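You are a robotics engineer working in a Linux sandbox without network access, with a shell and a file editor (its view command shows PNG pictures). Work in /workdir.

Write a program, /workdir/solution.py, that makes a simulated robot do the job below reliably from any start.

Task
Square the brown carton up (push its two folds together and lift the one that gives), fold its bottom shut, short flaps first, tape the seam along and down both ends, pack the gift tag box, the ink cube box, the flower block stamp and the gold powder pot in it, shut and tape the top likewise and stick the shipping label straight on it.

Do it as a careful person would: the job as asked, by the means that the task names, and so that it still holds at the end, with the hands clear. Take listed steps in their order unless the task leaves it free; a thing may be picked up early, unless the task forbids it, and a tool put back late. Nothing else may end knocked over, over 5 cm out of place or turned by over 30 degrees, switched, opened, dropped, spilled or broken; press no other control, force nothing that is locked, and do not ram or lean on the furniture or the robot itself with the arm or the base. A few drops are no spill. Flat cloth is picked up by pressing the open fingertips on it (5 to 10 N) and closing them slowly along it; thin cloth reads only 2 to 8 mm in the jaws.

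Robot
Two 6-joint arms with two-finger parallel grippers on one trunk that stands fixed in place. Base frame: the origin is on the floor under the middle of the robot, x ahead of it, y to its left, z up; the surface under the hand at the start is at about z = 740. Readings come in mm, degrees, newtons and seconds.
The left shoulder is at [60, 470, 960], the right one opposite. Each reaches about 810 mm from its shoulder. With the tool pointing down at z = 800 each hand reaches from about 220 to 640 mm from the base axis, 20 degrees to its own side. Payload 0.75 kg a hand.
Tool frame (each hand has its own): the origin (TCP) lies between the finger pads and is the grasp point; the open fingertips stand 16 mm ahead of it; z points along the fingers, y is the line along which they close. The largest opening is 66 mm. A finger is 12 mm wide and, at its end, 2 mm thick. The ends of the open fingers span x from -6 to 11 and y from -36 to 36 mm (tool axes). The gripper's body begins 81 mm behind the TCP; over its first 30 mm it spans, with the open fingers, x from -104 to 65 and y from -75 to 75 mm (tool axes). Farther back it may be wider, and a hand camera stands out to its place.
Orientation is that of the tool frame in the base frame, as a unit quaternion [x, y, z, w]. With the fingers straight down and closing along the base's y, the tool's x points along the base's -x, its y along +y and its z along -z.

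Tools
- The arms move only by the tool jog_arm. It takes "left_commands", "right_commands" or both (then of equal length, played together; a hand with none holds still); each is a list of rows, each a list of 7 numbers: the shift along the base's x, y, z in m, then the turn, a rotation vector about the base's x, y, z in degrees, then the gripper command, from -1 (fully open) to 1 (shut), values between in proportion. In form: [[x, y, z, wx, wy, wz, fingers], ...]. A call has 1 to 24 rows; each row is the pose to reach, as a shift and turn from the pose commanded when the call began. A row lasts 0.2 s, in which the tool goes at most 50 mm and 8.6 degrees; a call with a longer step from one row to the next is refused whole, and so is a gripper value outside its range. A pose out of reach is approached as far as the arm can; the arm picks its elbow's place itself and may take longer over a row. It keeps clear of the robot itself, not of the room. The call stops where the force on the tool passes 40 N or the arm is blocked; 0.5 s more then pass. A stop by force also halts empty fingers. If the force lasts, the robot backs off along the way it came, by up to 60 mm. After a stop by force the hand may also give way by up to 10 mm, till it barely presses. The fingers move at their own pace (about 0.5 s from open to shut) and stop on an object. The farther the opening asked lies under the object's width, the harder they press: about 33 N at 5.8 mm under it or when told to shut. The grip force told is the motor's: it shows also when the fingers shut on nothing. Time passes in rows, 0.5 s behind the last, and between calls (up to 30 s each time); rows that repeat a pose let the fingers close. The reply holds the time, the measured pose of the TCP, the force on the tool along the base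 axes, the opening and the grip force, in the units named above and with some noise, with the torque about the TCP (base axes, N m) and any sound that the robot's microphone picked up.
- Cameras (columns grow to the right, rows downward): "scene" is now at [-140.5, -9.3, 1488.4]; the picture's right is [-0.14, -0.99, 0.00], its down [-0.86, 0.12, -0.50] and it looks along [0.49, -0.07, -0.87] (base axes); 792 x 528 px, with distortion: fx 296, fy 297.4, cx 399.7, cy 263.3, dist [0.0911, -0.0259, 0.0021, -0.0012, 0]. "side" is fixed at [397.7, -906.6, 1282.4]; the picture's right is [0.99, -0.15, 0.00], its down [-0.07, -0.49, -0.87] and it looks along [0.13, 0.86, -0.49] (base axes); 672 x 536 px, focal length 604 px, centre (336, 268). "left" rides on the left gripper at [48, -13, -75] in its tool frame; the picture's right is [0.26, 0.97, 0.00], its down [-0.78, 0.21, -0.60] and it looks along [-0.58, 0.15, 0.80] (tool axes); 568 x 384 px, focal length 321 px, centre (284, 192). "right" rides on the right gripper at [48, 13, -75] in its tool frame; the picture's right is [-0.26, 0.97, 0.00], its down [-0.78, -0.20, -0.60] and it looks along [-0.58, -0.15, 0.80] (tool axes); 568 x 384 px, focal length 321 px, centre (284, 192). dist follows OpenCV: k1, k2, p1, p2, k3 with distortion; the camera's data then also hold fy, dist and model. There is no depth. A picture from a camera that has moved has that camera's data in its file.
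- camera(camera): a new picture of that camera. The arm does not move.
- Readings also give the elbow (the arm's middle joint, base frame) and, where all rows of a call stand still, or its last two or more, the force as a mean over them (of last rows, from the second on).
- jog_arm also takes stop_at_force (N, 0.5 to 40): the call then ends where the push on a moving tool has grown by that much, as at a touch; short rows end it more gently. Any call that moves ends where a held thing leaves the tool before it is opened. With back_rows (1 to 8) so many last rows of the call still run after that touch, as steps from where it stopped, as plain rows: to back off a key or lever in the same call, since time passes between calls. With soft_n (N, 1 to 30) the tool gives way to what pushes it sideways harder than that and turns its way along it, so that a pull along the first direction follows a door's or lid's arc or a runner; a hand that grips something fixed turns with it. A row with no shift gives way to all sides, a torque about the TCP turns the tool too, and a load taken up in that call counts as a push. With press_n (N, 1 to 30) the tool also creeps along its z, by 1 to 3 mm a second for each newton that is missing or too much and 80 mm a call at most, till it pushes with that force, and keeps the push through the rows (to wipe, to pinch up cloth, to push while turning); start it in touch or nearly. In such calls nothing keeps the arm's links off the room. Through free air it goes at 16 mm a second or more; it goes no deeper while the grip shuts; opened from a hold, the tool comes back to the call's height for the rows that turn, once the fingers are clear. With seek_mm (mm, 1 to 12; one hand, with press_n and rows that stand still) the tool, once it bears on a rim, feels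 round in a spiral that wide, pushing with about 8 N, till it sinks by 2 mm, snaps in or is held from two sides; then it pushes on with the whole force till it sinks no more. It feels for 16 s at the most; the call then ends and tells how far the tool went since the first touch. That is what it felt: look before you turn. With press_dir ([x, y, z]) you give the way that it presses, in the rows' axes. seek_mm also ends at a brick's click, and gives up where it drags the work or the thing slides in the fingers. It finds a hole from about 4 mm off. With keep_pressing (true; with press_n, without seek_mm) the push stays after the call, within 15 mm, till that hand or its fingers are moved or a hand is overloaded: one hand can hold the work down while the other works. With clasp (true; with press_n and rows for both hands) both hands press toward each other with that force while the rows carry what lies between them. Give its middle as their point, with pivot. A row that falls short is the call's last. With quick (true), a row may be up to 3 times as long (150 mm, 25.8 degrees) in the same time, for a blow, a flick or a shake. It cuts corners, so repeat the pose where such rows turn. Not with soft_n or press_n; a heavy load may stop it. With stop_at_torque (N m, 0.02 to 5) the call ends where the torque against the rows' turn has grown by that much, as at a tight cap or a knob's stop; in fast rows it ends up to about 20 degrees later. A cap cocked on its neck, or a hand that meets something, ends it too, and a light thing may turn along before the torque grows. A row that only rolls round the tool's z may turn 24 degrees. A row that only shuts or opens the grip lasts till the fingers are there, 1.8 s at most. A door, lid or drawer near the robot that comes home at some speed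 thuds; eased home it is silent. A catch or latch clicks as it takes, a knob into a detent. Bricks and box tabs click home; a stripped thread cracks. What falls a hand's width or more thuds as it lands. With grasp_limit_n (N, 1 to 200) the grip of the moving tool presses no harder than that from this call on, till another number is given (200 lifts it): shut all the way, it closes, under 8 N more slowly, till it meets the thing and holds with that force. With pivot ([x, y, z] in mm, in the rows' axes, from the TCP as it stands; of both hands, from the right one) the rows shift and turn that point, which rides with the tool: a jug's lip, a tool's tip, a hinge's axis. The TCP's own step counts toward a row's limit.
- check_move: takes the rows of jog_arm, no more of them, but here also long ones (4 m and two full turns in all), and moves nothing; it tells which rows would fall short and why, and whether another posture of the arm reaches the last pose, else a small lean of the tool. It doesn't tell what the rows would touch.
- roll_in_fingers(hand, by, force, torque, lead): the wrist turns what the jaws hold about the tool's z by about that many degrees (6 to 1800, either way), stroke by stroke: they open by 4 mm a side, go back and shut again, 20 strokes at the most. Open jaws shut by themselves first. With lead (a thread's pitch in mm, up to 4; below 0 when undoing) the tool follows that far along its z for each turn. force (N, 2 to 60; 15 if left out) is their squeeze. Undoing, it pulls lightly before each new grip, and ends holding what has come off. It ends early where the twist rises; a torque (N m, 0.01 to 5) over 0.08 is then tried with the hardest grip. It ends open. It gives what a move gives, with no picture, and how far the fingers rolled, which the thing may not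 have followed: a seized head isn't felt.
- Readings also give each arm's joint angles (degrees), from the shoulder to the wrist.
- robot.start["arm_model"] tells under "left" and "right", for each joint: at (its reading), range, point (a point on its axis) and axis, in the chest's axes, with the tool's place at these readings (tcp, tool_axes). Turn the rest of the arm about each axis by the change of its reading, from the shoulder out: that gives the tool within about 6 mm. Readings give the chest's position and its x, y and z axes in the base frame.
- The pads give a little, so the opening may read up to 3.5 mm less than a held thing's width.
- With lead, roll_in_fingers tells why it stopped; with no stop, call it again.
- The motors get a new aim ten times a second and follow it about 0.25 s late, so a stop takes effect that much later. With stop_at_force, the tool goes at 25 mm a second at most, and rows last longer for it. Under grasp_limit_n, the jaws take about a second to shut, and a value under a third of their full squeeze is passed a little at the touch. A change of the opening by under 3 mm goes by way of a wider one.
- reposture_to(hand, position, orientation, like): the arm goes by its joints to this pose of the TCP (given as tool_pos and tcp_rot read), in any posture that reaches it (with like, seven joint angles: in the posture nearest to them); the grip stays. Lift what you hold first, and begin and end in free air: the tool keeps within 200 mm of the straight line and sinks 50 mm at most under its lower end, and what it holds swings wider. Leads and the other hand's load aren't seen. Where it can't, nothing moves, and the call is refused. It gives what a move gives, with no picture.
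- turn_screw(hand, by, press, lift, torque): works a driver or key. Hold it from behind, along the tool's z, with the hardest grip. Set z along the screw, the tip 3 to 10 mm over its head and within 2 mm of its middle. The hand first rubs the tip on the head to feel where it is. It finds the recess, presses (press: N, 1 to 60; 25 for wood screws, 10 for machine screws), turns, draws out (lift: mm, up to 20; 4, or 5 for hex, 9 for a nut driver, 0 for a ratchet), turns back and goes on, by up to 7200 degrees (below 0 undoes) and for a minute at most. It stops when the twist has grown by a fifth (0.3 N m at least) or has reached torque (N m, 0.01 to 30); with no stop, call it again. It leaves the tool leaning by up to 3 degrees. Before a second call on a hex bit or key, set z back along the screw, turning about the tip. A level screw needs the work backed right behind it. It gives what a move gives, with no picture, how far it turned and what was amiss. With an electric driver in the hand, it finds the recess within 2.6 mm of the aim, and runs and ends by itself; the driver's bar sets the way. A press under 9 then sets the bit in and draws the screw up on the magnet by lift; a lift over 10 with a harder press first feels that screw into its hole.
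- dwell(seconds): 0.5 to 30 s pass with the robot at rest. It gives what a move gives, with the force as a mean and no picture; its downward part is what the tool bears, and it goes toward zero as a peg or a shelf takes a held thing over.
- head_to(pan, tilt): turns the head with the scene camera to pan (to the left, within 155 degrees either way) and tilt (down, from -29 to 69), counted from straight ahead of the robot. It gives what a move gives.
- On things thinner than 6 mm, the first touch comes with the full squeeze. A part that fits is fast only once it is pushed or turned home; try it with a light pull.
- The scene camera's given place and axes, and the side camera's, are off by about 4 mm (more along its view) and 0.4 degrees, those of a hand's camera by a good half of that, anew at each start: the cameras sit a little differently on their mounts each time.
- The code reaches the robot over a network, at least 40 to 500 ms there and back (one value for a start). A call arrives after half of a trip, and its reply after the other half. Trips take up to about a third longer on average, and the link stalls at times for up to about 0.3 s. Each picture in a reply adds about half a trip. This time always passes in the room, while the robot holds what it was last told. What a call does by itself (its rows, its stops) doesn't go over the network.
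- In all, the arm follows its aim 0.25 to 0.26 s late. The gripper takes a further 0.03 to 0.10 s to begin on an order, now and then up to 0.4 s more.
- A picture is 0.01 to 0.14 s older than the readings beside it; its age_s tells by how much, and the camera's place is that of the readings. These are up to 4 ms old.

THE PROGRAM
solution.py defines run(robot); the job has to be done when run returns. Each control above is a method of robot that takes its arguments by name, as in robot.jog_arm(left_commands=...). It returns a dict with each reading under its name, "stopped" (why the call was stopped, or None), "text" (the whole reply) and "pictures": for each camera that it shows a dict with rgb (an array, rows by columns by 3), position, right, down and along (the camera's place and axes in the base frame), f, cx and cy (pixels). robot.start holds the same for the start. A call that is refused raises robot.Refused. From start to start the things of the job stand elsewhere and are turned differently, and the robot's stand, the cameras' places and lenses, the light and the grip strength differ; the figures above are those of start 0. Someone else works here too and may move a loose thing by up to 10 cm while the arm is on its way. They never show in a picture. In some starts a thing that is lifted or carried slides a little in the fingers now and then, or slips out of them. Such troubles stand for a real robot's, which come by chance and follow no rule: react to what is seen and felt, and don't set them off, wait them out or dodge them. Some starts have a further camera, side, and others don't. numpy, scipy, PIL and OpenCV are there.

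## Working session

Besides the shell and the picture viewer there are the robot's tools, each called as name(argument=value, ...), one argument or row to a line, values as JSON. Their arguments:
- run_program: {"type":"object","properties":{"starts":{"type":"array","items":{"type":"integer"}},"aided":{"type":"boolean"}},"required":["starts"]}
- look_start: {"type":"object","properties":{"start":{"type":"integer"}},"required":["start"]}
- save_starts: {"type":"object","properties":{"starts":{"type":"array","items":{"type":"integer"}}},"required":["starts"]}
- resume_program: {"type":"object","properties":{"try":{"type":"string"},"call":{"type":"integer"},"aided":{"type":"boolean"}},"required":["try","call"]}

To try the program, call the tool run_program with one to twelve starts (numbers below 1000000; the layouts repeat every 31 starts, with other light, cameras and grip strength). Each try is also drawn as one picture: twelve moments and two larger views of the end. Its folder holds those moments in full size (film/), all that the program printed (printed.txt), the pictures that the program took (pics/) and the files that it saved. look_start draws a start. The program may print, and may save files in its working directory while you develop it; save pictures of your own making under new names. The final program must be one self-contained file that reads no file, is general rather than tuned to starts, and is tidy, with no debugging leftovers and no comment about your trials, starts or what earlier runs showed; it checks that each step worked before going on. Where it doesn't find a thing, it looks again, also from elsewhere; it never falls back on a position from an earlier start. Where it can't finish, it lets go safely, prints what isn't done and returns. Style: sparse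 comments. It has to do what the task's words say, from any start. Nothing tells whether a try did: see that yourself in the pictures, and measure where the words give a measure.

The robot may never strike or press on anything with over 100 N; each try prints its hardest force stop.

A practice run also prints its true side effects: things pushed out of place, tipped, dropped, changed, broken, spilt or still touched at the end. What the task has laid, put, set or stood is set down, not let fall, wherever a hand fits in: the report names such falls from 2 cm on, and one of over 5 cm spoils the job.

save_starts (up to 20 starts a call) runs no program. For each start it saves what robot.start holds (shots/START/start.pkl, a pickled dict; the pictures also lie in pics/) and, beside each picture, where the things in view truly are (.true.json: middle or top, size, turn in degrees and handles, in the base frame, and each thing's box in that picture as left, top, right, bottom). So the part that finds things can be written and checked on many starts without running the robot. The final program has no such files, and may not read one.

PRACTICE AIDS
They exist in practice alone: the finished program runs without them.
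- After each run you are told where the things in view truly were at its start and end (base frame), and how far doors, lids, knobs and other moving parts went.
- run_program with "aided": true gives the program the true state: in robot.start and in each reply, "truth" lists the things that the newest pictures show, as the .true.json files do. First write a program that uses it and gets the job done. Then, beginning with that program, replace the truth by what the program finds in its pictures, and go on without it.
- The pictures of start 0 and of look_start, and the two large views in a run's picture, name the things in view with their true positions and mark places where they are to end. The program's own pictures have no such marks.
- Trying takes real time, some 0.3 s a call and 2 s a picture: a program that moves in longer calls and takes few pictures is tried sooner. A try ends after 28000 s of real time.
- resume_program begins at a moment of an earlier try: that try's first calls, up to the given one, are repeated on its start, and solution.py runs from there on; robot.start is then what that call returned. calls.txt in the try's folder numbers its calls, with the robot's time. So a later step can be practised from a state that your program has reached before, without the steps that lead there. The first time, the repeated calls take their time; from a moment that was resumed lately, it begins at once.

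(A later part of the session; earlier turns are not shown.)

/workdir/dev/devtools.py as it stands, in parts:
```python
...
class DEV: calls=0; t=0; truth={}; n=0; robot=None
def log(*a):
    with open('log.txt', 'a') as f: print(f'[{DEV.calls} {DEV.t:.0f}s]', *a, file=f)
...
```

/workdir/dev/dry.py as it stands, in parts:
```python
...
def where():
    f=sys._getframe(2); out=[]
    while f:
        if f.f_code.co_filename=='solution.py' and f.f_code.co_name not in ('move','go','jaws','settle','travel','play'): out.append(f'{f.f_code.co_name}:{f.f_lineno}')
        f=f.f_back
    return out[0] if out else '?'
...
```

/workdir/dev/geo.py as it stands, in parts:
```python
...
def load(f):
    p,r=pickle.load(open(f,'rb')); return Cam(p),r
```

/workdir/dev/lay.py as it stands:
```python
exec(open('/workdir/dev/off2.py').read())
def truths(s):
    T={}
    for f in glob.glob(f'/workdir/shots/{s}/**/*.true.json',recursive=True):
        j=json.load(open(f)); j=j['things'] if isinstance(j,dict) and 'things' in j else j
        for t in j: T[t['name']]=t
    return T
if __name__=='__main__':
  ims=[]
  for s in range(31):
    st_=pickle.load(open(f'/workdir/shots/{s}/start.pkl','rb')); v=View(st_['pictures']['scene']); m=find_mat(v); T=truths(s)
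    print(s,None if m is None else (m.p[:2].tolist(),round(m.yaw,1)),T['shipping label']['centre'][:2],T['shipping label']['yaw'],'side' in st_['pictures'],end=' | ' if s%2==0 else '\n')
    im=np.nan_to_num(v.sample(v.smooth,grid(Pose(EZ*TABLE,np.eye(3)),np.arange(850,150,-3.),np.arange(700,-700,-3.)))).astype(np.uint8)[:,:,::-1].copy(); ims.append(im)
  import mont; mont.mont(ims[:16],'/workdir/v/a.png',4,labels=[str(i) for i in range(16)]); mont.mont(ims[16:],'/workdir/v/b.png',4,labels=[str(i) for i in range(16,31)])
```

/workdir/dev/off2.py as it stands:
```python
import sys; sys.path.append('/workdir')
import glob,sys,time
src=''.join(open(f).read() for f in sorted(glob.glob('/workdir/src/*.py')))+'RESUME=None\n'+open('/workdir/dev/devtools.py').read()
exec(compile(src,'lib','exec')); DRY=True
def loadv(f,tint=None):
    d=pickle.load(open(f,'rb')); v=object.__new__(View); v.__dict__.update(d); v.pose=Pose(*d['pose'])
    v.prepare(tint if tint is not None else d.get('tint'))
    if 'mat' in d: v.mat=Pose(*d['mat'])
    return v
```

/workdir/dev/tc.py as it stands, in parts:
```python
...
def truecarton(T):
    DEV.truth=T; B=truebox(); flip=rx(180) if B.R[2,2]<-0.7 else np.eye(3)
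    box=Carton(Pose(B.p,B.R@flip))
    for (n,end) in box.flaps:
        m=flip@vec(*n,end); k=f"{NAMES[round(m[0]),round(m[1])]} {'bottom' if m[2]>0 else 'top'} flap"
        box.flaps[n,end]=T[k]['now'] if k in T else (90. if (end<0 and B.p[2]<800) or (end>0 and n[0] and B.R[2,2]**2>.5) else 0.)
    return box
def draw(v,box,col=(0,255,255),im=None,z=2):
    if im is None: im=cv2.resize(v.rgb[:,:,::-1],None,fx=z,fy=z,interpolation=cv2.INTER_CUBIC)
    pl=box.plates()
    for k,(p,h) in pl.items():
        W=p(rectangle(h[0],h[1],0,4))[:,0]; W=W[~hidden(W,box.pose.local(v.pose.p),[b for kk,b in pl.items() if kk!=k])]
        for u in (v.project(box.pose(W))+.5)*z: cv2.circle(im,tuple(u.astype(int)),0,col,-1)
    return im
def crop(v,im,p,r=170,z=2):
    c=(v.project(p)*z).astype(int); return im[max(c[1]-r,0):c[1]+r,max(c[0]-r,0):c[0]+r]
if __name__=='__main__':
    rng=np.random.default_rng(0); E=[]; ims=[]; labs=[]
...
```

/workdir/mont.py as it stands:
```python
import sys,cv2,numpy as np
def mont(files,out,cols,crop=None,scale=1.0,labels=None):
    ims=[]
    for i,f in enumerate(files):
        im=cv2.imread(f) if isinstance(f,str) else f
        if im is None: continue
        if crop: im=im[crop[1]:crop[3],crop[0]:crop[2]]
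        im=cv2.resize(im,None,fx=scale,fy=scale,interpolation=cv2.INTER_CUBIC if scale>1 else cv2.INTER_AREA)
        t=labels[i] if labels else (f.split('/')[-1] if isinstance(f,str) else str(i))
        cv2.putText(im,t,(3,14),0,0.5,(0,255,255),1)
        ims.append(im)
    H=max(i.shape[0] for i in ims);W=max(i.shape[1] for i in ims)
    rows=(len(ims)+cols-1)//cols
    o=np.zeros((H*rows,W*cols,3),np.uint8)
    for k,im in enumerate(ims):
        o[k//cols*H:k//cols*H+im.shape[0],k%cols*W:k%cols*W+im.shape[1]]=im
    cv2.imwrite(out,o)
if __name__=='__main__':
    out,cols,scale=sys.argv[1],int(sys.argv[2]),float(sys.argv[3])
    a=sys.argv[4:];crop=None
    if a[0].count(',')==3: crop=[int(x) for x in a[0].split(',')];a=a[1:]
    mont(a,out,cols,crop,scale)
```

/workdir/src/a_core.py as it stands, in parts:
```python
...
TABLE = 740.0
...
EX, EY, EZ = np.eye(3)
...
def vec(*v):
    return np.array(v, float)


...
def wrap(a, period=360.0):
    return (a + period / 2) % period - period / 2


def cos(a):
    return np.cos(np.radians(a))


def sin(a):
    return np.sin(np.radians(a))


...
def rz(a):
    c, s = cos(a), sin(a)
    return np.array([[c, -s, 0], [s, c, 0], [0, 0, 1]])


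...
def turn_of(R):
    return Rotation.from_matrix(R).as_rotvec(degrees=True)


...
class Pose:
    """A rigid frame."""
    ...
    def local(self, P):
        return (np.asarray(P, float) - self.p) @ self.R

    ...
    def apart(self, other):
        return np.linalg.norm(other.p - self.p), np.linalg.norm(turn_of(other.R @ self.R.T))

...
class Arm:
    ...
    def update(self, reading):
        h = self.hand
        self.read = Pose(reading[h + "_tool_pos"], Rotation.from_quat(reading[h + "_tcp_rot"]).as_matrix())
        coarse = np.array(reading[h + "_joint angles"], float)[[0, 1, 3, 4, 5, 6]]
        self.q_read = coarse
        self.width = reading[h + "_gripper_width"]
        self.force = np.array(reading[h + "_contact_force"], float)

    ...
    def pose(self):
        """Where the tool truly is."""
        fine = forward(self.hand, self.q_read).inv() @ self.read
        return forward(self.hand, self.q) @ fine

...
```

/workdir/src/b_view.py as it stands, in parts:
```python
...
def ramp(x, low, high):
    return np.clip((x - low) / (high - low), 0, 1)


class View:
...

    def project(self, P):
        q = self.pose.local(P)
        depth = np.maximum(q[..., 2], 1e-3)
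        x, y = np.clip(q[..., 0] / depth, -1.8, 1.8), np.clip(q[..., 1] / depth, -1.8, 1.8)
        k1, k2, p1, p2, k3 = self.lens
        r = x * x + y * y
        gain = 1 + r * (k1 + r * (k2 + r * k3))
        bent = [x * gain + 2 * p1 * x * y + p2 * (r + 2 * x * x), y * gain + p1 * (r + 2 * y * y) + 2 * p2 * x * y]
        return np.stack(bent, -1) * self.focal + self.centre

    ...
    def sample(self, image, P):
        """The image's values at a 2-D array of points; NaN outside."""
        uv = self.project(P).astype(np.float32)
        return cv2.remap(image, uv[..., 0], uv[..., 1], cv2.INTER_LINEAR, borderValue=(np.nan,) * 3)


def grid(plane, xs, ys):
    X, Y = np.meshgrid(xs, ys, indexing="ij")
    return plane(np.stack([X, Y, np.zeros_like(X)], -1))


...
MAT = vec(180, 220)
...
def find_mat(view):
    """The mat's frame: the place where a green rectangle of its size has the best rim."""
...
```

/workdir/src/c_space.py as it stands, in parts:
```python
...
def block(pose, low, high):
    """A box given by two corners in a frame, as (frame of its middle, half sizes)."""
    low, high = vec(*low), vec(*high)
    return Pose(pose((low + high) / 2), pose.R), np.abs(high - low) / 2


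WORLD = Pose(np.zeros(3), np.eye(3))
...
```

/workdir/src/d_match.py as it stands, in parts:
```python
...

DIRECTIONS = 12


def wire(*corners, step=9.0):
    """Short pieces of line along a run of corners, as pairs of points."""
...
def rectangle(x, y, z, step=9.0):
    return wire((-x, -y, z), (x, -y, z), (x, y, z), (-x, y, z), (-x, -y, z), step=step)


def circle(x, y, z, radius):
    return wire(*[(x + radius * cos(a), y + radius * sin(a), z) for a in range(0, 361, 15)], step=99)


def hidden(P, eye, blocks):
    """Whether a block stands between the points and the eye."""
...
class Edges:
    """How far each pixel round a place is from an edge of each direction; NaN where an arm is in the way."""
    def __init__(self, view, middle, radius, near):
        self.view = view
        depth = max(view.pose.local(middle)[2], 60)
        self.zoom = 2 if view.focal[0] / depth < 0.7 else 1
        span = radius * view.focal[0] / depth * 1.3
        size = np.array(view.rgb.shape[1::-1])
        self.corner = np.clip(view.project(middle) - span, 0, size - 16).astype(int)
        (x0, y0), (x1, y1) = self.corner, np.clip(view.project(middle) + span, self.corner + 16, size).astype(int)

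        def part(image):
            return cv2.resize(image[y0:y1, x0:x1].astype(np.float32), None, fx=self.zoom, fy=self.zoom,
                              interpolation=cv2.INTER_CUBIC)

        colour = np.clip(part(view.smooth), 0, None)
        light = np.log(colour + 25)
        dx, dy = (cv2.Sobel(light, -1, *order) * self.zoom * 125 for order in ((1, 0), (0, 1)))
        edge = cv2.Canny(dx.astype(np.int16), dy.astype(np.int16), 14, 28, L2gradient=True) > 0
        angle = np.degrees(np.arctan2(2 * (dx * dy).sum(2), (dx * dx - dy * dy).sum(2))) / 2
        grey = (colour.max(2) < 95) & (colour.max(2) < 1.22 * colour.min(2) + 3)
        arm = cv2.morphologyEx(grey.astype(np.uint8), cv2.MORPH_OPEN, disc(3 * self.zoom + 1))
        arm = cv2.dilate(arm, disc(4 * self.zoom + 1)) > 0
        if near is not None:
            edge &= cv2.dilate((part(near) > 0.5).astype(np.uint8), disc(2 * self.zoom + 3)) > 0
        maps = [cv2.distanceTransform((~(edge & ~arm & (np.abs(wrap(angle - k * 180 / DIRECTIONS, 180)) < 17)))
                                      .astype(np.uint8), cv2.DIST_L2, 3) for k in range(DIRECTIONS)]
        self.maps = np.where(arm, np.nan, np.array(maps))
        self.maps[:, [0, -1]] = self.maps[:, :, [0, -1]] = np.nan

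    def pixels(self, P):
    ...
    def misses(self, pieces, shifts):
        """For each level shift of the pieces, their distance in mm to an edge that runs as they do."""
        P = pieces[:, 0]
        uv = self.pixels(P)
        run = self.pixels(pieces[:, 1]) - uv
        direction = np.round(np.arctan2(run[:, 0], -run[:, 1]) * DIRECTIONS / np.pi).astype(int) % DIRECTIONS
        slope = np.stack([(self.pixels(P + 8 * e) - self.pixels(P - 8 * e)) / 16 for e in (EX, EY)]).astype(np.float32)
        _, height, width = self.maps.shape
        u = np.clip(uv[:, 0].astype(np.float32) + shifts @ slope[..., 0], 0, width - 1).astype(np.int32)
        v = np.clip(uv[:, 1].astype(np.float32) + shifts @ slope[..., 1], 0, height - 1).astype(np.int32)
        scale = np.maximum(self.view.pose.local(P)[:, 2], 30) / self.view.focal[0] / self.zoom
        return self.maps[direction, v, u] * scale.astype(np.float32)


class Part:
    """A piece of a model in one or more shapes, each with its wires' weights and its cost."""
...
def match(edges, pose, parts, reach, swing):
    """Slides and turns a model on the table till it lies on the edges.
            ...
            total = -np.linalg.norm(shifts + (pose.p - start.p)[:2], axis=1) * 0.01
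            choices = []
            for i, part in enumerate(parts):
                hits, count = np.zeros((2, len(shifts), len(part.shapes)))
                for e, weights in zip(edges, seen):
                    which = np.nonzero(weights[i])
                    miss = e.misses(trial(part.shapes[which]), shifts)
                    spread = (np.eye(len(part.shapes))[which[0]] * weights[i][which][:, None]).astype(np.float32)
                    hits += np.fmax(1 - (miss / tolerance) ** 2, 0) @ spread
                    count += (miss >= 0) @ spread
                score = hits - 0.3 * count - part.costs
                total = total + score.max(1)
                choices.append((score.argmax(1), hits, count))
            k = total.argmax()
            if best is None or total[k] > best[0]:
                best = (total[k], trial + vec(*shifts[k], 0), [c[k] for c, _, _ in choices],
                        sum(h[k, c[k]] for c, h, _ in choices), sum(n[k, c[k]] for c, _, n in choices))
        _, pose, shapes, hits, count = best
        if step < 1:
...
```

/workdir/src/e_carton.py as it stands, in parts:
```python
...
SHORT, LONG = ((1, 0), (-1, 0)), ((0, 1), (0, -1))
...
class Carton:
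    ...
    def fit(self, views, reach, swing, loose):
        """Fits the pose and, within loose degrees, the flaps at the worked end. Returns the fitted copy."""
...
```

View /workdir/v/a.png

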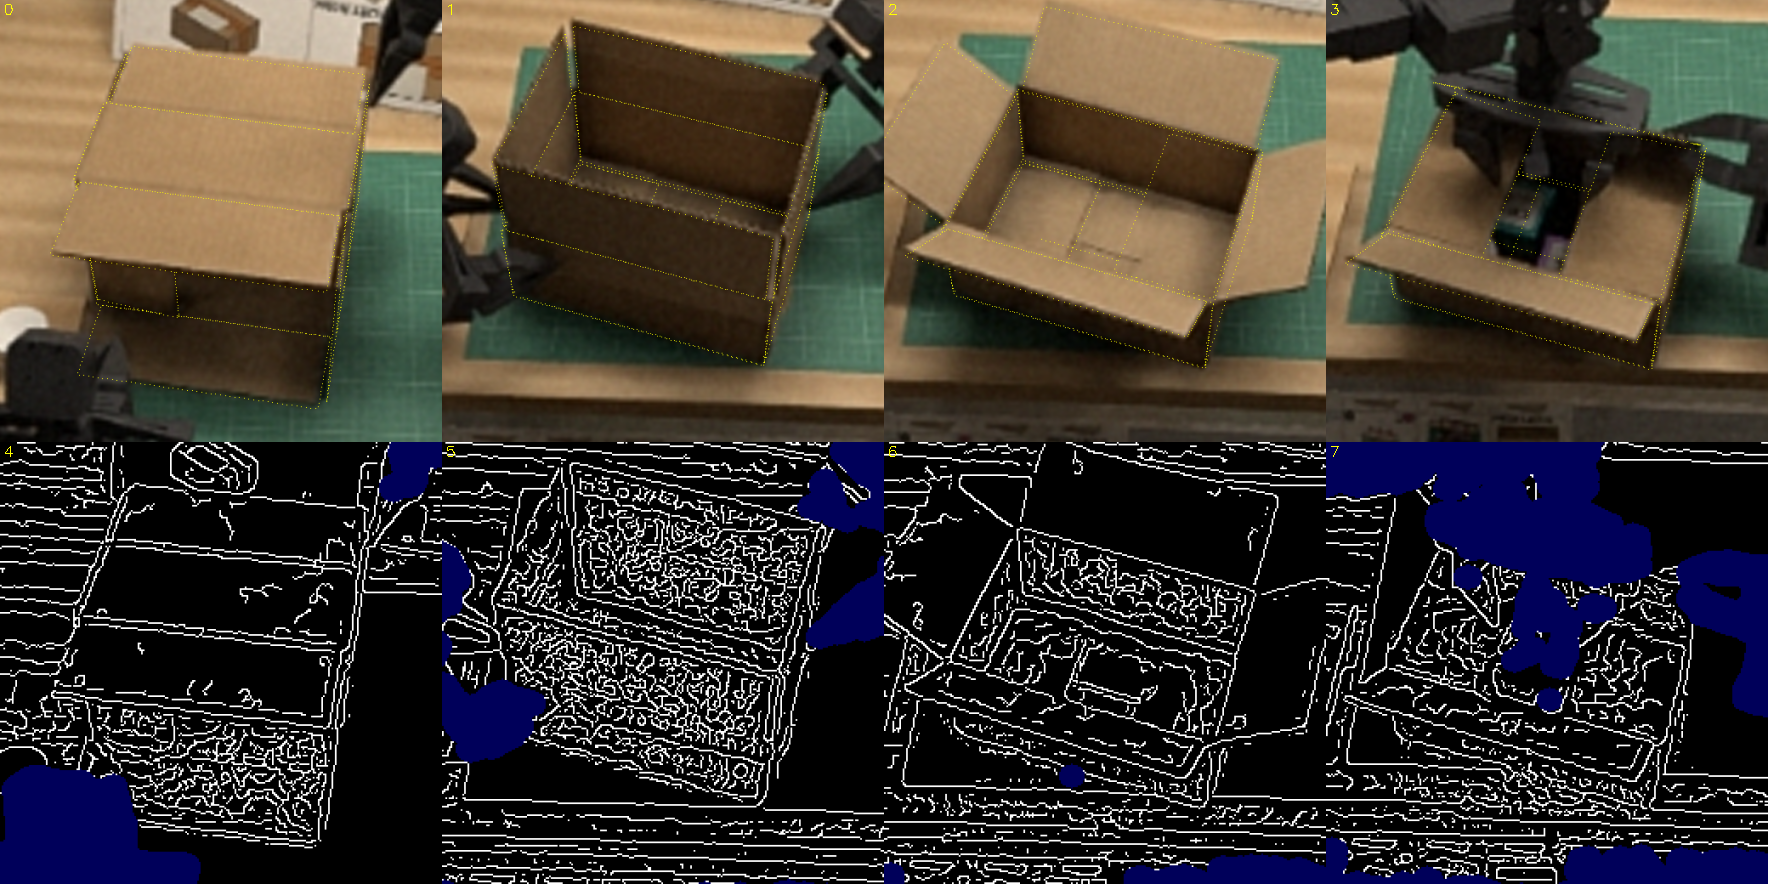

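```bash
cd /workdir && python3 - <<'EOF'
s=open('/workdir/src/d_match.py').read()
s=s.replace('''        light = np.log(colour + 25)
''','''        light = cv2.GaussianBlur(np.log(colour + PAR[0]), (0, 0), PAR[1] * self.zoom) * (PAR[0] + 100) / 125
''')
s=s.replace('''        edge = cv2.Canny(dx.astype(np.int16), dy.astype(np.int16), 14, 28, L2gradient=True) > 0
''','''        edge = cv2.Canny(dx.astype(np.int16), dy.astype(np.int16), PAR[2], PAR[2] * 1.5, L2gradient=True) > 0
        strong = np.hypot(dx, dy).max(2) > PAR[3]
''')
s=s.replace('''        maps = [cv2.distanceTransform((~(edge & ~arm & (np.abs(wrap(angle - k * 180 / DIRECTIONS, 180)) < 17)))
                                      .astype(np.uint8), cv2.DIST_L2, 3) for k in range(DIRECTIONS)]
        self.maps = np.where(arm, np.nan, np.array(maps))
        self.maps[:, [0, -1]] = self.maps[:, :, [0, -1]] = np.nan
''','''        maps = [[cv2.distanceTransform((~(chosen & ~arm & (np.abs(wrap(angle - k * 180 / DIRECTIONS, 180)) < 15)))
                                       .astype(np.uint8), cv2.DIST_L2, 3) for k in range(DIRECTIONS)]
                for chosen in (edge & strong, edge)]
        self.maps = np.where(arm[..., None], np.nan, np.moveaxis(maps, 0, -1))
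        self.maps[:, [0, -1]] = self.maps[:, :, [0, -1]] = np.nan
''')
s=s.replace("return self.maps[direction, v, u] * scale.astype(np.float32)","return self.maps[direction, v, u] * scale.astype(np.float32)[:, None]")
s=s.replace('''                    hits += np.fmax(1 - (miss / tolerance) ** 2, 0) @ spread
                    count += (miss >= 0) @ spread
''','''                    near = np.fmax(1 - (miss / tolerance) ** 2, 0)
                    hits += np.maximum(near[..., 0], near[..., 1] * PAR[4]) @ spread
                    count += (miss[..., 0] >= 0) @ spread
''')
s=s.replace("DIRECTIONS = 12\n","DIRECTIONS = 12\nPAR = [80, 0.6, 18, 45, 0.6]\n")
open('/workdir/src/d_match.py','w').write(s)
s=open('/workdir/dev/tc.py').read()
s=s[:s.index("if __name__")]+'''
def cases(runs):
    rng=np.random.default_rng(0); out=[]
    for p in runs:
        T={}
        for f in sorted(glob.glob(f'/workdir/runs/{p}*/v*_scene.pkl')):
            v=loadv(f); T={**{k:t for k,t in T.items() if 'flap' in k},**v.truth}
            if sum('flap' in k for k in v.truth)<4: continue
            box=truecarton(v.truth); DEV.truth=T; b2=truecarton(T); box.flaps=b2.flaps; up=abs(box.pose.R[2,2])
            if not (up>0.997 or abs(box.pose.R[2,1])>0.998): continue
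            prior=copy.deepcopy(box); R=box.pose.R
            prior.pose=Pose(box.pose.p+vec(*rng.uniform(-18,18,2),0),rz(rng.uniform(-8,8))@R)
            for n in SHORT+LONG: prior.flaps[n,1]+=rng.uniform(-15,15)
            out.append((f,v,box,prior))
    return out
def evaluate(C,show=False):
    E=[]; ims=[]; labs=[]
    for f,v,box,prior in C:
        t=time.time(); got,q,c=prior.fit([v],30,12,30); t=time.time()-t
        e=got.pose.p-box.pose.p; a=turn_of(got.pose.R@box.pose.R.T)[2]; fe=np.array([got.flaps[n,1]-box.flaps[n,1] for n in SHORT+LONG])
        E.append((*e[:2],a,q,c,*fe,t))
        if show and (np.hypot(*e[:2])>5 or abs(a)>2.5):
            print(f[14:17],f[-14:-10],e[:2],round(a,1),round(q,2),round(c),fe.round()); ims.append(crop(v,draw(v,got),box.pose.p)); labs.append(f[14:17]+f[-14:-10])
    E=np.array(E); r=lambda x: np.round(x,2).tolist(); print(PAR,len(E),'mean',r(E.mean(0)[:5]),'std',r(E.std(0)[:4]),'flap',r(np.median(np.abs(E[:,5:9]))),r(np.mean(np.abs(E[:,5:9])>15)),'t',r(E[:,9].mean()))
    if ims: mont.mont(ims[:12],'/workdir/v/a.png',4,labels=labs)
'''
open('/workdir/dev/tc.py','w').write(s)
EOF
cat > /tmp/t5.py <<'EOF'
exec(open('/workdir/dev/tc.py').read())
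C=cases('031 032 042 043 047 050 051 053 054 055 056 057'.split())[::2]
for p in ([80,.6,18,45,.6],[80,.6,25,70,.6],[200,.6,18,45,.6],[80,.9,15,40,.6],[40,.6,25,60,.4],[80,.3,30,70,.5]):
    PAR[:]=p; evaluate(C)
EOF
python3 /tmp/t5.py
```

```text
Traceback (most recent call last):
  File "/tmp/t5.py", line 4, in <module>
    PAR[:]=p; evaluate(C)
              ~~~~~~~~^^^
  File "<string>", line 37, in evaluate
  File "lib", line 1049, in fit
  File "lib", line 977, in match
  File "lib", line 939, in misses
ValueError: too many values to unpack (expected 3)
```

```bash
cd /workdir && sed -i 's/_, height, width = self.maps.shape/height, width = self.maps.shape[1:3]/' src/d_match.py && python3 /tmp/t5.py
```

```text
[80, 0.6, 18, 45, 0.6] 40 mean [3.9, 0.56, 0.41, 0.54, 234.09] std [2.42, 1.7, 0.76, 0.06] flap 2.86 0.07 t 0.89
[80, 0.6, 25, 70, 0.6] 40 mean [3.7, 0.56, 0.41, 0.53, 234.04] std [2.34, 1.72, 0.87, 0.06] flap 2.78 0.06 t 0.85
[200, 0.6, 18, 45, 0.6] 40 mean [4.01, 0.65, 0.4, 0.54, 234.59] std [2.55, 1.85, 0.85, 0.06] flap 2.63 0.06 t 0.85
[80, 0.9, 15, 40, 0.6] 40 mean [3.84, 0.67, 0.32, 0.51, 233.92] std [2.31, 1.71, 0.76, 0.05] flap 2.89 0.07 t 0.85
[40, 0.6, 25, 60, 0.4] 40 mean [3.91, 0.48, 0.38, 0.53, 234.04] std [2.3, 1.81, 0.84, 0.06] flap 2.99 0.06 t 0.87
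[80, 0.3, 30, 70, 0.5] 40 mean [3.96, 0.54, 0.37, 0.55, 233.67] std [2.28, 1.79, 0.79, 0.06] flap 2.83 0.07 t 0.83
```

```bash
cd /workdir && cat > /tmp/t6.py <<'EOF'
exec(open('/workdir/dev/tc.py').read())
ims=[]
for s in (0,2,3,8,11,14,17,25):
    v=loadv(f'/workdir/runs/058_start{s}/v003_scene.pkl')
    ims.append(np.clip(np.nan_to_num(v.sample(v.smooth,grid(Pose(EZ*775,np.eye(3)),np.arange(850,230,-2.5),np.arange(800,-780,-2.5)))),0,255).astype(np.uint8)[:,:,::-1].copy())
mont.mont(ims,'/workdir/v/a.png',2,labels='0 2 3 8 11 14 17 25'.split(),scale=1.15)
EOF
python3 /tmp/t6.py; python3 mont.py v/b.png 3 0.9 $(for s in 0 8 25; do ls runs/058_start$s/v*_{left,right}.jpg | sort | tail -3; done); python3 -c "
import pickle,glob
T=pickle.load(open(sorted(glob.glob('runs/058_start25/v*_scene.pkl'))[0],'rb'))['truth']
for k,t in T.items():
    if 'flap' not in k and 'wall' not in k: print(k,{a:b for a,b in t.items() if a in('centre','size','yaw','top')})"
```

```text
brown carton {'centre': [386.0, 119.0, 742.0], 'size': [210.0, 91.0, 4.0], 'yaw': -25.0}
gift tag box {'centre': [545.0, 420.0, 763.0], 'size': [84.0, 52.0, 30.0], 'yaw': -82.0}
inside {'top': [369.0, 83.0, 818.0], 'size': [198.0, 138.0], 'yaw': -25.0}
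ink cube box {'centre': [475.0, 410.0, 761.0], 'size': [104.0, 38.0, 26.0], 'yaw': -82.0}
flower block stamp {'centre': [618.0, 431.0, 761.0], 'size': [62.0, 42.0, 27.0], 'yaw': -82.0}
gold powder pot {'centre': [689.0, 441.0, 768.0], 'size': [48.0, 48.0, 41.0], 'yaw': -82.0}
shipping label {'centre': [421.0, -349.0, 815.0], 'size': [76.0, 114.0, 0.0], 'yaw': -80.0}
label feeder {'centre': [447.0, -345.0, 777.0], 'size': [120.0, 118.0, 75.0], 'yaw': -80.0}
order board {'centre': [582.0, 426.0, 744.0], 'size': [140.0, 290.0, 8.0], 'yaw': -82.0}
```

View /workdir/v/a.png

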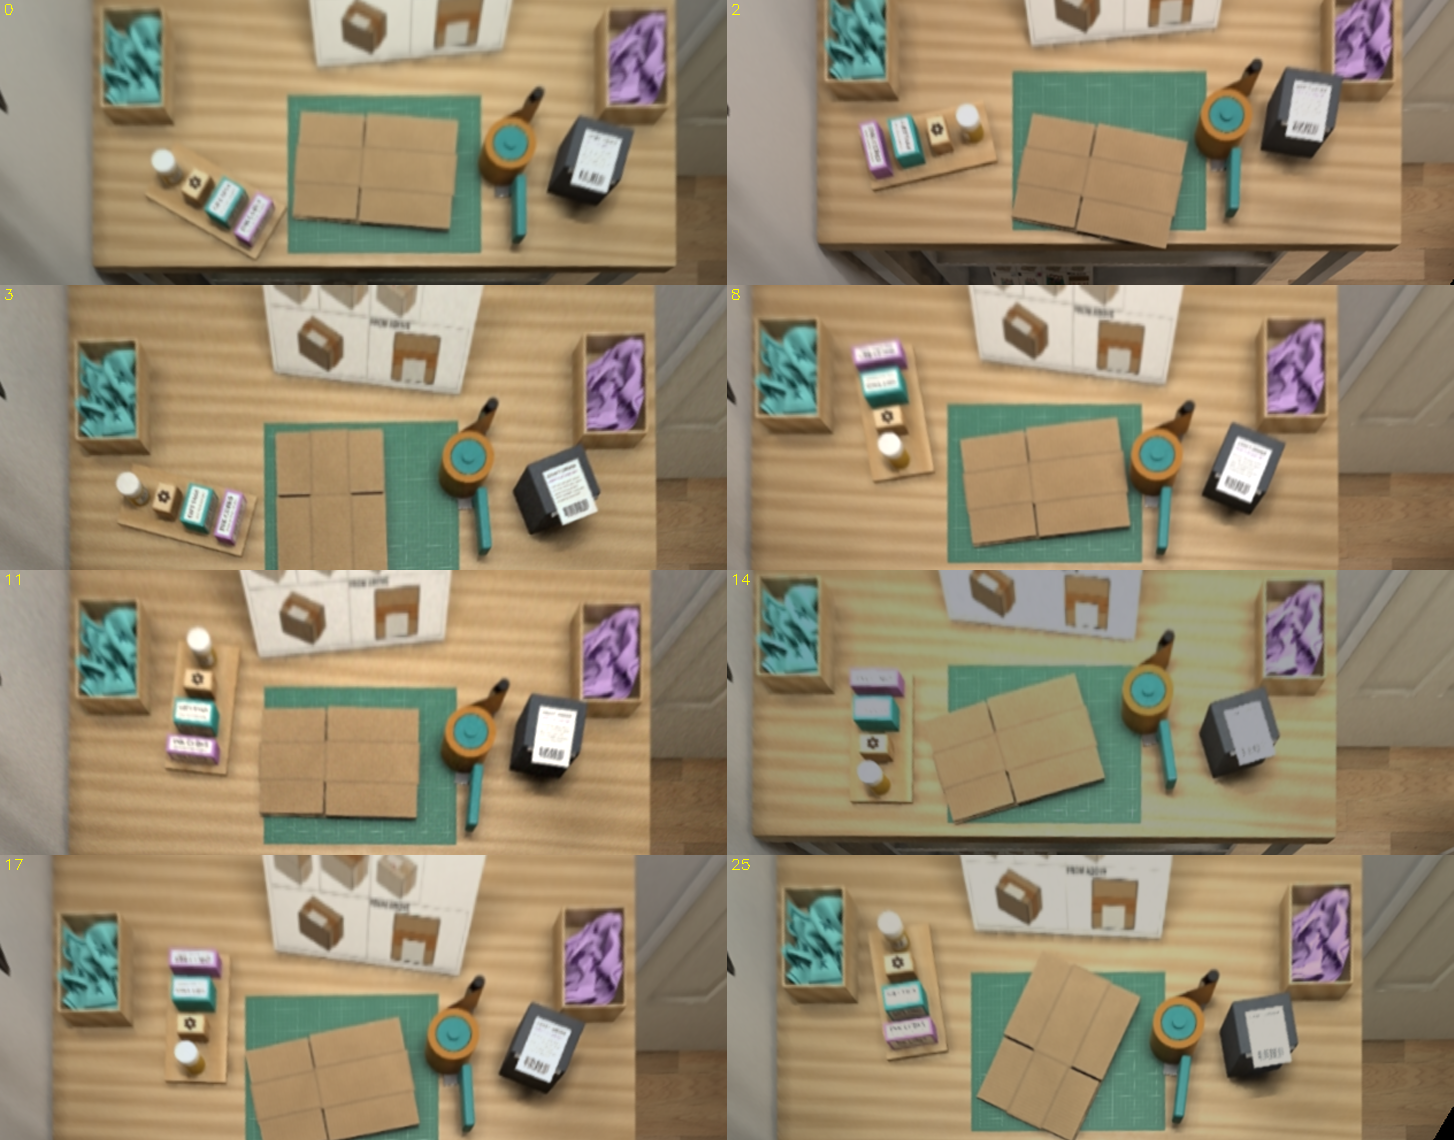

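View /workdir/v/b.png

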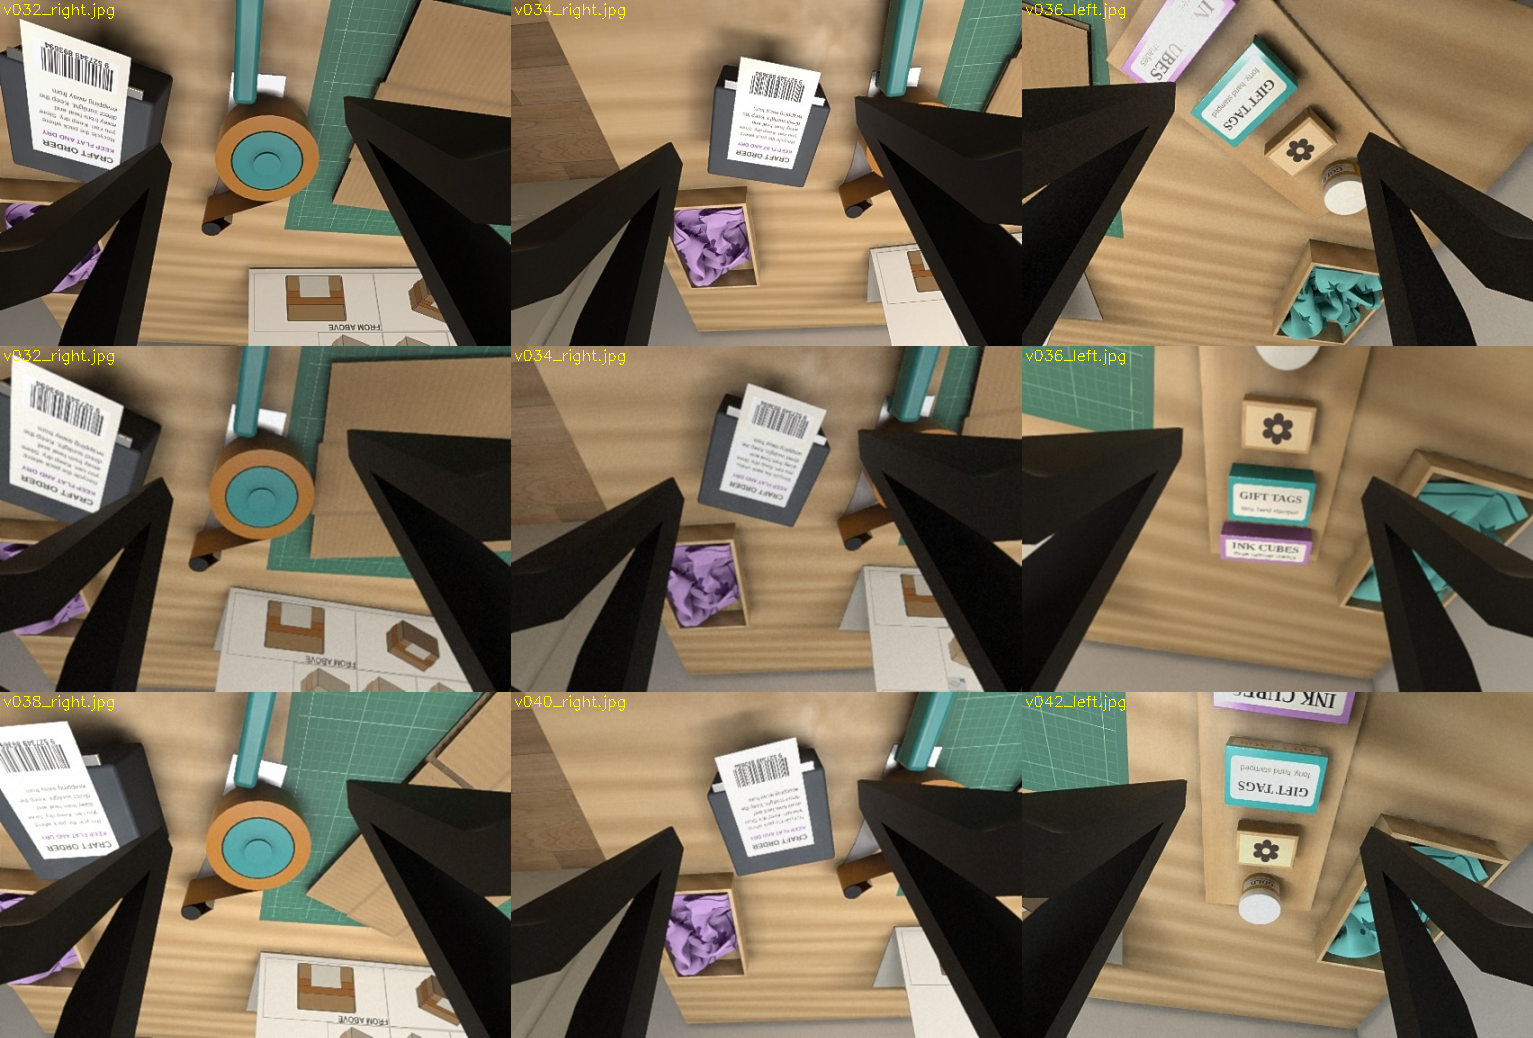

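```bash
cd /workdir && python3 - <<'EOF'
s=open('/workdir/src/d_match.py').read()
s=s.replace("PAR = [80, 0.6, 18, 45, 0.6]\n","").replace("np.log(colour + PAR[0]), (0, 0), PAR[1] * self.zoom) * (PAR[0] + 100) / 125","np.log(colour + 80), (0, 0), 1.1)")
s=s.replace("* self.zoom * 125 for","* self.zoom * 180 for").replace("PAR[2], PAR[2] * 1.5","22, 33").replace("PAR[3]","60").replace("PAR[4]","0.6")
s=s.rstrip()+'''


def search(view, z, pattern, yaws, near, reach):
    """The best place at height z for a pattern: regions, each with the colour it has or, with "not", lacks."""
    offsets = np.arange(-(reach // 3) - 60, reach // 3 + 61) * 3.0
    points = grid(Pose((near[0], near[1], z), np.eye(3)), offsets, offsets)
    X, Y = np.meshgrid(*[np.arange(-180, 181, 3.0)] * 2, indexing="ij")
    within = np.hypot(*np.meshgrid(offsets, offsets)) <= reach
    maps, best = {}, (-1, None)
    for yaw in yaws:
        score = within * 1.0
        for colour, region in pattern(X * cos(yaw) + Y * sin(yaw), Y * cos(yaw) - X * sin(yaw)):
            if colour not in maps:
                maps[colour] = np.nan_to_num(view.sample(view.colour(colour), points))
            rim = 60 - np.abs(np.argwhere(region) - 60).max()
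            kernel = (region / region.sum())[rim:121 - rim, rim:121 - rim]
            score = score * np.clip(cv2.filter2D(maps[colour], -1, kernel), 0, 1)
        i, j = np.unravel_index(score.argmax(), score.shape)
        if score[i, j] > best[0]:
            best = (score[i, j], Pose(points[i, j], rz(yaw)))
    return best


'''
open('/workdir/src/d_match.py','w').write(s)
s=open('/workdir/src/b_view.py').read()
s=s.replace('''    def project(self, P):''','''    def colour(self, name):
        """How much each pixel has a colour, from 0 to 1."""
        if name.startswith("not "):
            return 1 - self.colour(name[4:])
        if " or " in name:
            return np.maximum(*map(self.colour, name.split(" or ", 1)))
        r, g, b = cv2.split(self.smooth + 6)
        most, least = np.maximum(np.maximum(r, g), b), np.minimum(np.minimum(r, g), b)
        return {"green": lambda: self.green, "brown": lambda: self.brown,
                "white": lambda: ramp(least, 105, 140) * ramp(least / most, 0.72, 0.84),
                "dark": lambda: 1 - ramp(most, 85, 135),
                "teal": lambda: ramp(g / r, 1.12, 1.3) * np.maximum(ramp(b / g, 0.87, 0.93), ramp(g / r, 1.7, 2)),
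                "purple": lambda: ramp(np.minimum(r, b) / g, 1.02, 1.12),
                "orange": lambda: ramp(r / b, 2.0, 2.6) * ramp(r, 50, 80)}[name]()

    def project(self, P):''')
open('/workdir/src/b_view.py','w').write(s)
EOF
cat > src/f_things.py <<'EOF'
# ---------------------------------------------------------------- the other things

def inside(X, Y, x, y):
    return (np.abs(X) <= x) & (np.abs(Y) <= y)


def band(X, Y, x, y, low, high):
    """The strip from low to high mm outside a rectangle."""
    return inside(X, Y, x + high, y + high) & ~inside(X, Y, x + low, y + low)


def ring(X, Y, low, high):
    return (np.hypot(X, Y) >= low) & (np.hypot(X, Y) <= high)


class Thing:
    """A loose thing. Its frame is level, at height z; its pattern lies top above that."""

    name, z, top, yaws, near_colour, least = "", TABLE, 0.0, range(0, 180, 10), None, 0.05
    pose = None

    def solids(self):
        return []

    def blocks(self):
        return [(self.pose @ pose, half) for pose, half in self.solids()]

    def refine(self, views, pose, reach, swing):
        edges = [Edges(v, pose.p, np.abs(self.wires()).max() + 25 + reach,
                       self.near_colour and v.colour(self.near_colour)) for v in views]
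        pose, _, quality, count = match(edges, pose, [Part([self.wires()], blocks=self.solids())], reach, swing)
        return pose, quality if count > 0.25 * len(self.wires()) else 0

    def find(self, view, near, reach):
        """Looks for the thing within reach of a place and takes its pose, if it is there."""
        score, pose = search(view, self.z + self.top, self.pattern, self.yaws, near, reach)
        self.score = score
        if score < self.least:
            return False
        pose, self.quality = self.refine([view], pose - EZ * self.top, 8, 12 * (len(self.yaws) > 1))
        if self.quality > 0.3:
            self.pose = pose
        return self.quality > 0.3


class Good(Thing):
    """Something to pack; it stands on the order board."""

    z = TABLE + 8

    def __init__(self, name, size, colour):
        self.name, self.size, self.colour, self.top = name, vec(*size), colour, size[2]
        self.round = size[0] == size[1]
        self.yaws = [0] if self.round else Thing.yaws

    def solids(self):
        x, y, z = self.size / 2
        return [block(WORLD, (-x, -y, 0), (x, y, 2 * z))]

    def pattern(self, X, Y):
        x, y, _ = self.size / 2
        if self.round:
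            return [("white", ring(X, Y, 0, x - 4)), ("not white or teal or purple", ring(X, Y, x + 4, x + 14))] * 2
        if self.colour == "dark":
            return [("dark", ring(X, Y, 5, 13)), ("brown", band(X, Y, x, y, -5, 0)), ("not dark", band(X, Y, x, y, -5, 0)),
                    ("not dark", ring(X, Y, 19, 23))]
        return [("white", inside(X, Y, x - 9, y - 8)), (self.colour, band(X, Y, x, y, -5, 1)),
                ("not white", band(X, Y, x, y, 2, 11)), ("white or " + self.colour, inside(X, Y, x, y))]

    def wires(self):
        x, y, z = self.size / 2
        if self.round:
            return circle(0, 0, 2 * z, x)
        return np.concatenate([rectangle(x, y, 2 * z, 5), rectangle(x, y, 0)]
                              + [wire((a, b, 0), (a, b, 2 * z)) for a in (-x, x) for b in (-y, y)])


class Gun(Thing):
    """The tape gun, lying on its side: x runs from the handle's middle towards the roller."""

    name, z, top, yaws = "tape gun", TABLE + 29, 24.0, range(0, 360, 10)
    ROLL, ROLLER = vec(125, 25, 0), vec(231, -32, 0)

    def solids(self):
        return [block(WORLD, (-65, -12, -29), (70, 12, 16)), block(WORLD, (70, -30, -29), (180, 80, 24)),
                block(WORLD, (180, -50, -29), (243, 0, 24))]

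    def pattern(self, X, Y):
        return [("teal", ring(X - 125, Y - 25, 0, 28)), ("brown", ring(X - 125, Y - 25, 41, 52)),
                ("teal", inside(X, Y, 58, 10))]

    def wires(self):
        return np.concatenate([circle(125, 25, GP[0], 55), circle(125, 25, GP[1], GP[2]), rectangle(65, 11, GP[3], 7)])
GP=[25,25,38,15]

class Label(Thing):
    """The shipping label on its feeder: x runs from its free end into the feeder."""

    name, z, near_colour, yaws = "shipping label", TABLE + 75, "white", range(0, 360, 10)
    HALF = (57, 38)

    def solids(self):
        return [block(WORLD, (-33, -60, -75), (85, 60, 0))]

    def pattern(self, X, Y):
        rim = band(X, Y, *self.HALF, 5, 17)
        return [("white", inside(X, Y, *self.HALF)), ("not white", rim), ("not brown", rim & (X > -30)),
                ("dark", rim & (X > -30)), ("white", band(X, Y, *self.HALF, -7, 0))]

    def wires(self):
        return rectangle(*self.HALF, 0, 5)


class Flat(Thing):
    """The flat carton, in the frame of its front wall, which lies underneath."""

    name, near_colour = "carton", "brown"
    MIDDLE = vec(75, 0, 0)

    def solids(self):
        return [block(WORLD, (-105, -121, 0), (255, 121, 7))]

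    def wires(self):
        z = 6
        return np.concatenate([wire((-105, s * 44, z), (-105, s * 117, z), (42, s * 117, z)) for s in (1, -1)]
                              + [wire((48, s * 121, z), (255, s * 121, z), (255, 0, z)) for s in (1, -1)]
                              + [wire((-105, -44, z), (-105, 44, z))])

    def find(self, view, near, reach):
        """It is what covers the mat; the slots between the upper flaps tell its ends apart."""
        mat = self.mat
        xs = np.arange(-400, 401, 4.0)
        X, Y = np.meshgrid(xs, xs, indexing="ij")
        points = grid(mat + EZ * 5, xs, xs)
        cover = np.nan_to_num(view.sample(view.brown - 2 * view.green, points)) * inside(X, Y, *(MAT - 4))
        best = (0, None)
        for yaw in range(0, 180, 3):
            kernel = inside(X * cos(yaw) + Y * sin(yaw), Y * cos(yaw) - X * sin(yaw), 180, 120)[45:-45, 45:-45]
            score = cv2.filter2D(cover, -1, kernel / kernel.sum(), borderType=cv2.BORDER_CONSTANT)
            i, j = np.unravel_index(score.argmax(), score.shape)
            if score[i, j] > best[0]:
                best = (score[i, j], Pose(points[i, j] - EZ * 5, mat.R @ rz(yaw)))
        self.score = best[0]
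        if best[0] < 0.35:
            return False
        fits = []
        for half_turn in (0, 180):
            pose, quality = self.refine([view], best[1] @ Pose(rz(half_turn) @ -self.MIDDLE, rz(half_turn)), 25, 6)
            across = view.sample(view.smooth[..., 0], grid(pose + EZ * 5, np.arange(25, 66, 2.0), np.r_[-110:-55:5, 60:115:5]))
            fits.append((1 - np.nanmean(across[6:-6].min(0)) / np.nanmedian(across), quality, pose))
        slot, self.quality, pose = max(fits, key=lambda fit: fit[0])
        self.slots = [round(f[0], 2) for f in fits]
        if slot > 0.15 and self.quality > 0.3:
            self.pose = pose
        return self.pose is pose


def the_goods():
    return [Good("ink cube box", (104, 38, 26), "purple"), Good("gift tag box", (84, 52, 30), "teal"),
            Good("flower block stamp", (62, 42, 27), "dark"), Good("gold powder pot", (48, 48, 41), "white")]


EOF
cat > dev/tt.py <<'EOF'
exec(open('/workdir/dev/tc.py').read())
exec(open('/workdir/dev/lay.py').read().split("if __name__")[0].split('\n',1)[1])
def truepose(th,T):
    if isinstance(th,Gun):
        t=T.get('teal tape gun'); return t and Pose(Pose((*t['centre'][:2],769),rz(t['yaw']))(-93.5,-17.5,0),rz(t['yaw']))
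    if isinstance(th,Flat): t=T.get('brown carton'); return t and Pose((*t['centre'][:2],740),rz(t['yaw']))
    t=T.get(th.name)
    return t and Pose((*t['centre'][:2],th.z),rz(t['yaw']+(90 if isinstance(th,Label) else 0)))
def err(th,T):
    p=truepose(th,T)
    if p is None: return None
    return np.r_[(th.pose.p-p.p)[:2],0 if getattr(th,'round',0) else wrap(th.pose.yaw-p.yaw,180 if isinstance(th,Good) else 360)]
def drawt(v,th,im,pose=None,z=2,col=(0,255,255)):
    pose=pose or th.pose; W=th.wires()[:,0]; W=W[~hidden(W,pose.local(v.pose.p),th.solids())]
    for u in (v.project(pose(W))+.5)*z: cv2.circle(im,tuple(u.astype(int)),1,col,-1)
def runtruth(s):
    T=truths(s)
    for f in sorted(glob.glob(f'/workdir/runs/058_start{s}/v*.pkl')): T.update(pickle.load(open(f,'rb'))['truth'])
    return T
EOF
cat > /tmp/t7.py <<'EOF'
exec(open('/workdir/dev/tt.py').read())
E={}
for s in (0,2,3,5,8,11,14,17,20,25,26,30):
    fs=sorted(glob.glob(f'/workdir/runs/058_start{s}/v*_scene.pkl')); cal=s not in (2,14,26); v=loadv(fs[1] if cal else fs[0]); T=runtruth(s); mat=v.mat if cal else find_mat(v); out=[]
    for th in [Flat(),Gun(),Label()]+the_goods():
        th.mat=mat; t=time.time(); ok=th.find(v,mat(0,400 if isinstance(th,Good) else -330,0),330); t=time.time()-t
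        e=err(th,T) if ok else None
        if e is not None and cal: E.setdefault(th.name,[]).append(np.r_[e,th.score,th.quality,t])
        if not ok or (e is not None and (np.hypot(*e[:2])>(4 if cal else 15) or abs(e[2])>3)): out.append(f"{th.name[:6]} {ok} s{th.score:.2f} q{getattr(th,'quality',0):.2f} {e}")
    print(s,' | '.join(out))
np.set_printoptions(precision=2)
for k,e in E.items(): e=np.array(e); print(k[:8],len(e),'mean',e.mean(0),'std',e.std(0)[:3],'min',e.min(0)[3:5])
EOF
python3 /tmp/t7.py
```

```text
0 carton True s0.99 q0.64 [8.  0.4 0.7] | tape g True s0.89 q0.79 [10.4  0.5  1.3] | shippi False s0.69 q0.00 None | flower False s0.45 q0.18 None
2 flower False s0.49 q0.14 None
3 carton True s0.93 q0.60 [22.9  2.7  1.2] | tape g True s0.82 q0.83 [13.4 -0.3  0.9] | shippi True s0.81 q0.84 [ 9.2 -2.3  0.4] | ink cu True s0.62 q0.75 [ 5.  -0.3  0. ] | gift t True s0.63 q0.81 [6.  0.6 2. ] | flower False s0.48 q0.17 None | gold p True s0.99 q0.92 [ 4.5 -0.4  0. ]
5 tape g True s0.77 q0.84 [4.1 1.4 0.7] | ink cu True s0.59 q0.59 [-5.5  0.7  1. ] | gift t True s0.58 q0.70 [-4.5  0.3  0.7] | flower False s0.54 q0.22 None | gold p True s0.99 q0.93 [-4.  -0.3  0. ]
8 carton True s0.99 q0.67 [ 4.2 -2.3 -0.3] | tape g True s0.75 q0.87 [ 4.4 -0.1 -0. ] | flower False s0.42 q0.28 None
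11 carton True s0.96 q0.57 [ 6.5 -0.5 -0.5] | tape g True s0.88 q0.83 [ 6.5  0.3 -0.2] | gift t True s0.64 q0.59 [3.5 4.  0.3] | flower True s0.57 q0.33 [ 44.6 -10.4   1.4]
14 ink cu True s0.39 q0.73 [ 4.   1.5 -3.1] | flower False s0.50 q0.20 None
17 tape g True s0.88 q0.83 [4.  0.9 1.5] | gift t True s0.69 q0.63 [-2.6  3.1  0.3] | flower False s0.49 q0.15 None | gold p True s0.99 q0.80 [-4.7 -0.5  0. ]
20 tape g True s0.93 q0.85 [ 6.  -1.5  0.3] | flower True s0.60 q0.37 [41.  -2.1 -1.8]
25 carton True s0.95 q0.66 [ 6.3 -2.  -0.5] | tape g True s0.91 q0.86 [ 5.9 -3.5  0.2] | ink cu True s0.56 q0.82 [ 5.4 -2.5 -0.5] | gift t True s0.68 q0.78 [ 4.9 -2.5 -0.6] | flower True s0.53 q0.40 [46.4  5.5  4.9] | gold p True s0.94 q0.74 [ 5.3 -5.   0. ]
26 flower False s0.52 q0.19 None
30 tape g True s0.73 q0.86 [ 5.  -1.8  0.5] | flower False s0.54 q0.27 None
carton 9 mean [ 5.77 -0.51  0.3   0.96  0.64  0.64] std [6.61 1.74 0.61] min [0.91 0.56]
tape gun 9 mean [ 6.64 -0.44  0.58  0.84  0.84  0.58] std [3.02 1.46 0.55] min [0.73 0.79]
ink cube 9 mean [ 0.79 -0.5  -0.29  0.66  0.73  0.37] std [3.42 1.12 0.76] min [0.54 0.59]
gift tag 9 mean [ 1.73  0.71 -0.03  0.66  0.7   0.37] std [3.22 1.97 1.15] min [0.58 0.59]
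gold pow 9 mean [ 0.72 -1.39  0.    0.97  0.85  0.05] std [3.16 1.67 0.  ] min [0.94 0.74]
shipping 8 mean [-0.31 -1.17  0.24  0.71  0.78  1.04] std [3.94 1.37 0.82] min [0.62 0.64]
flower b 3 mean [43.99 -2.33  1.51  0.57  0.37  0.28] std [2.26 6.49 2.71] min [0.53 0.33]
```

```bash
cd /workdir && cat > /tmp/t8.py <<'EOF'
exec(open('/workdir/dev/tt.py').read())
ims=[]
for s in (3,8):
    T=runtruth(s); v=loadv(sorted(glob.glob(f'/workdir/runs/058_start{s}/v*_scene.pkl'))[1]); im=cv2.resize(v.rgb[:,:,::-1],None,fx=5,fy=5,interpolation=cv2.INTER_CUBIC)
    th=Flat(); th.mat=v.mat; th.find(v,0,0); drawt(v,th,im,z=5); ims.append(crop(v,im,th.pose(75,0,0),400,5))
    th=Gun(); th.find(v,vec(450,-200,0),300)
    v=loadv(sorted(glob.glob(f'/workdir/runs/058_start{s}/v*_right.pkl'))[-2]); im=cv2.resize(v.rgb[:,:,::-1],None,fx=2,fy=2,interpolation=cv2.INTER_CUBIC)
    drawt(v,th,im); drawt(v,th,im,truepose(th,T),col=(0,0,255)); ims.append(im[:,150:950])
mont.mont(ims,'/workdir/v/a.png',4,scale=0.55)
EOF
python3 /tmp/t8.py
```

```text
(no output)
```

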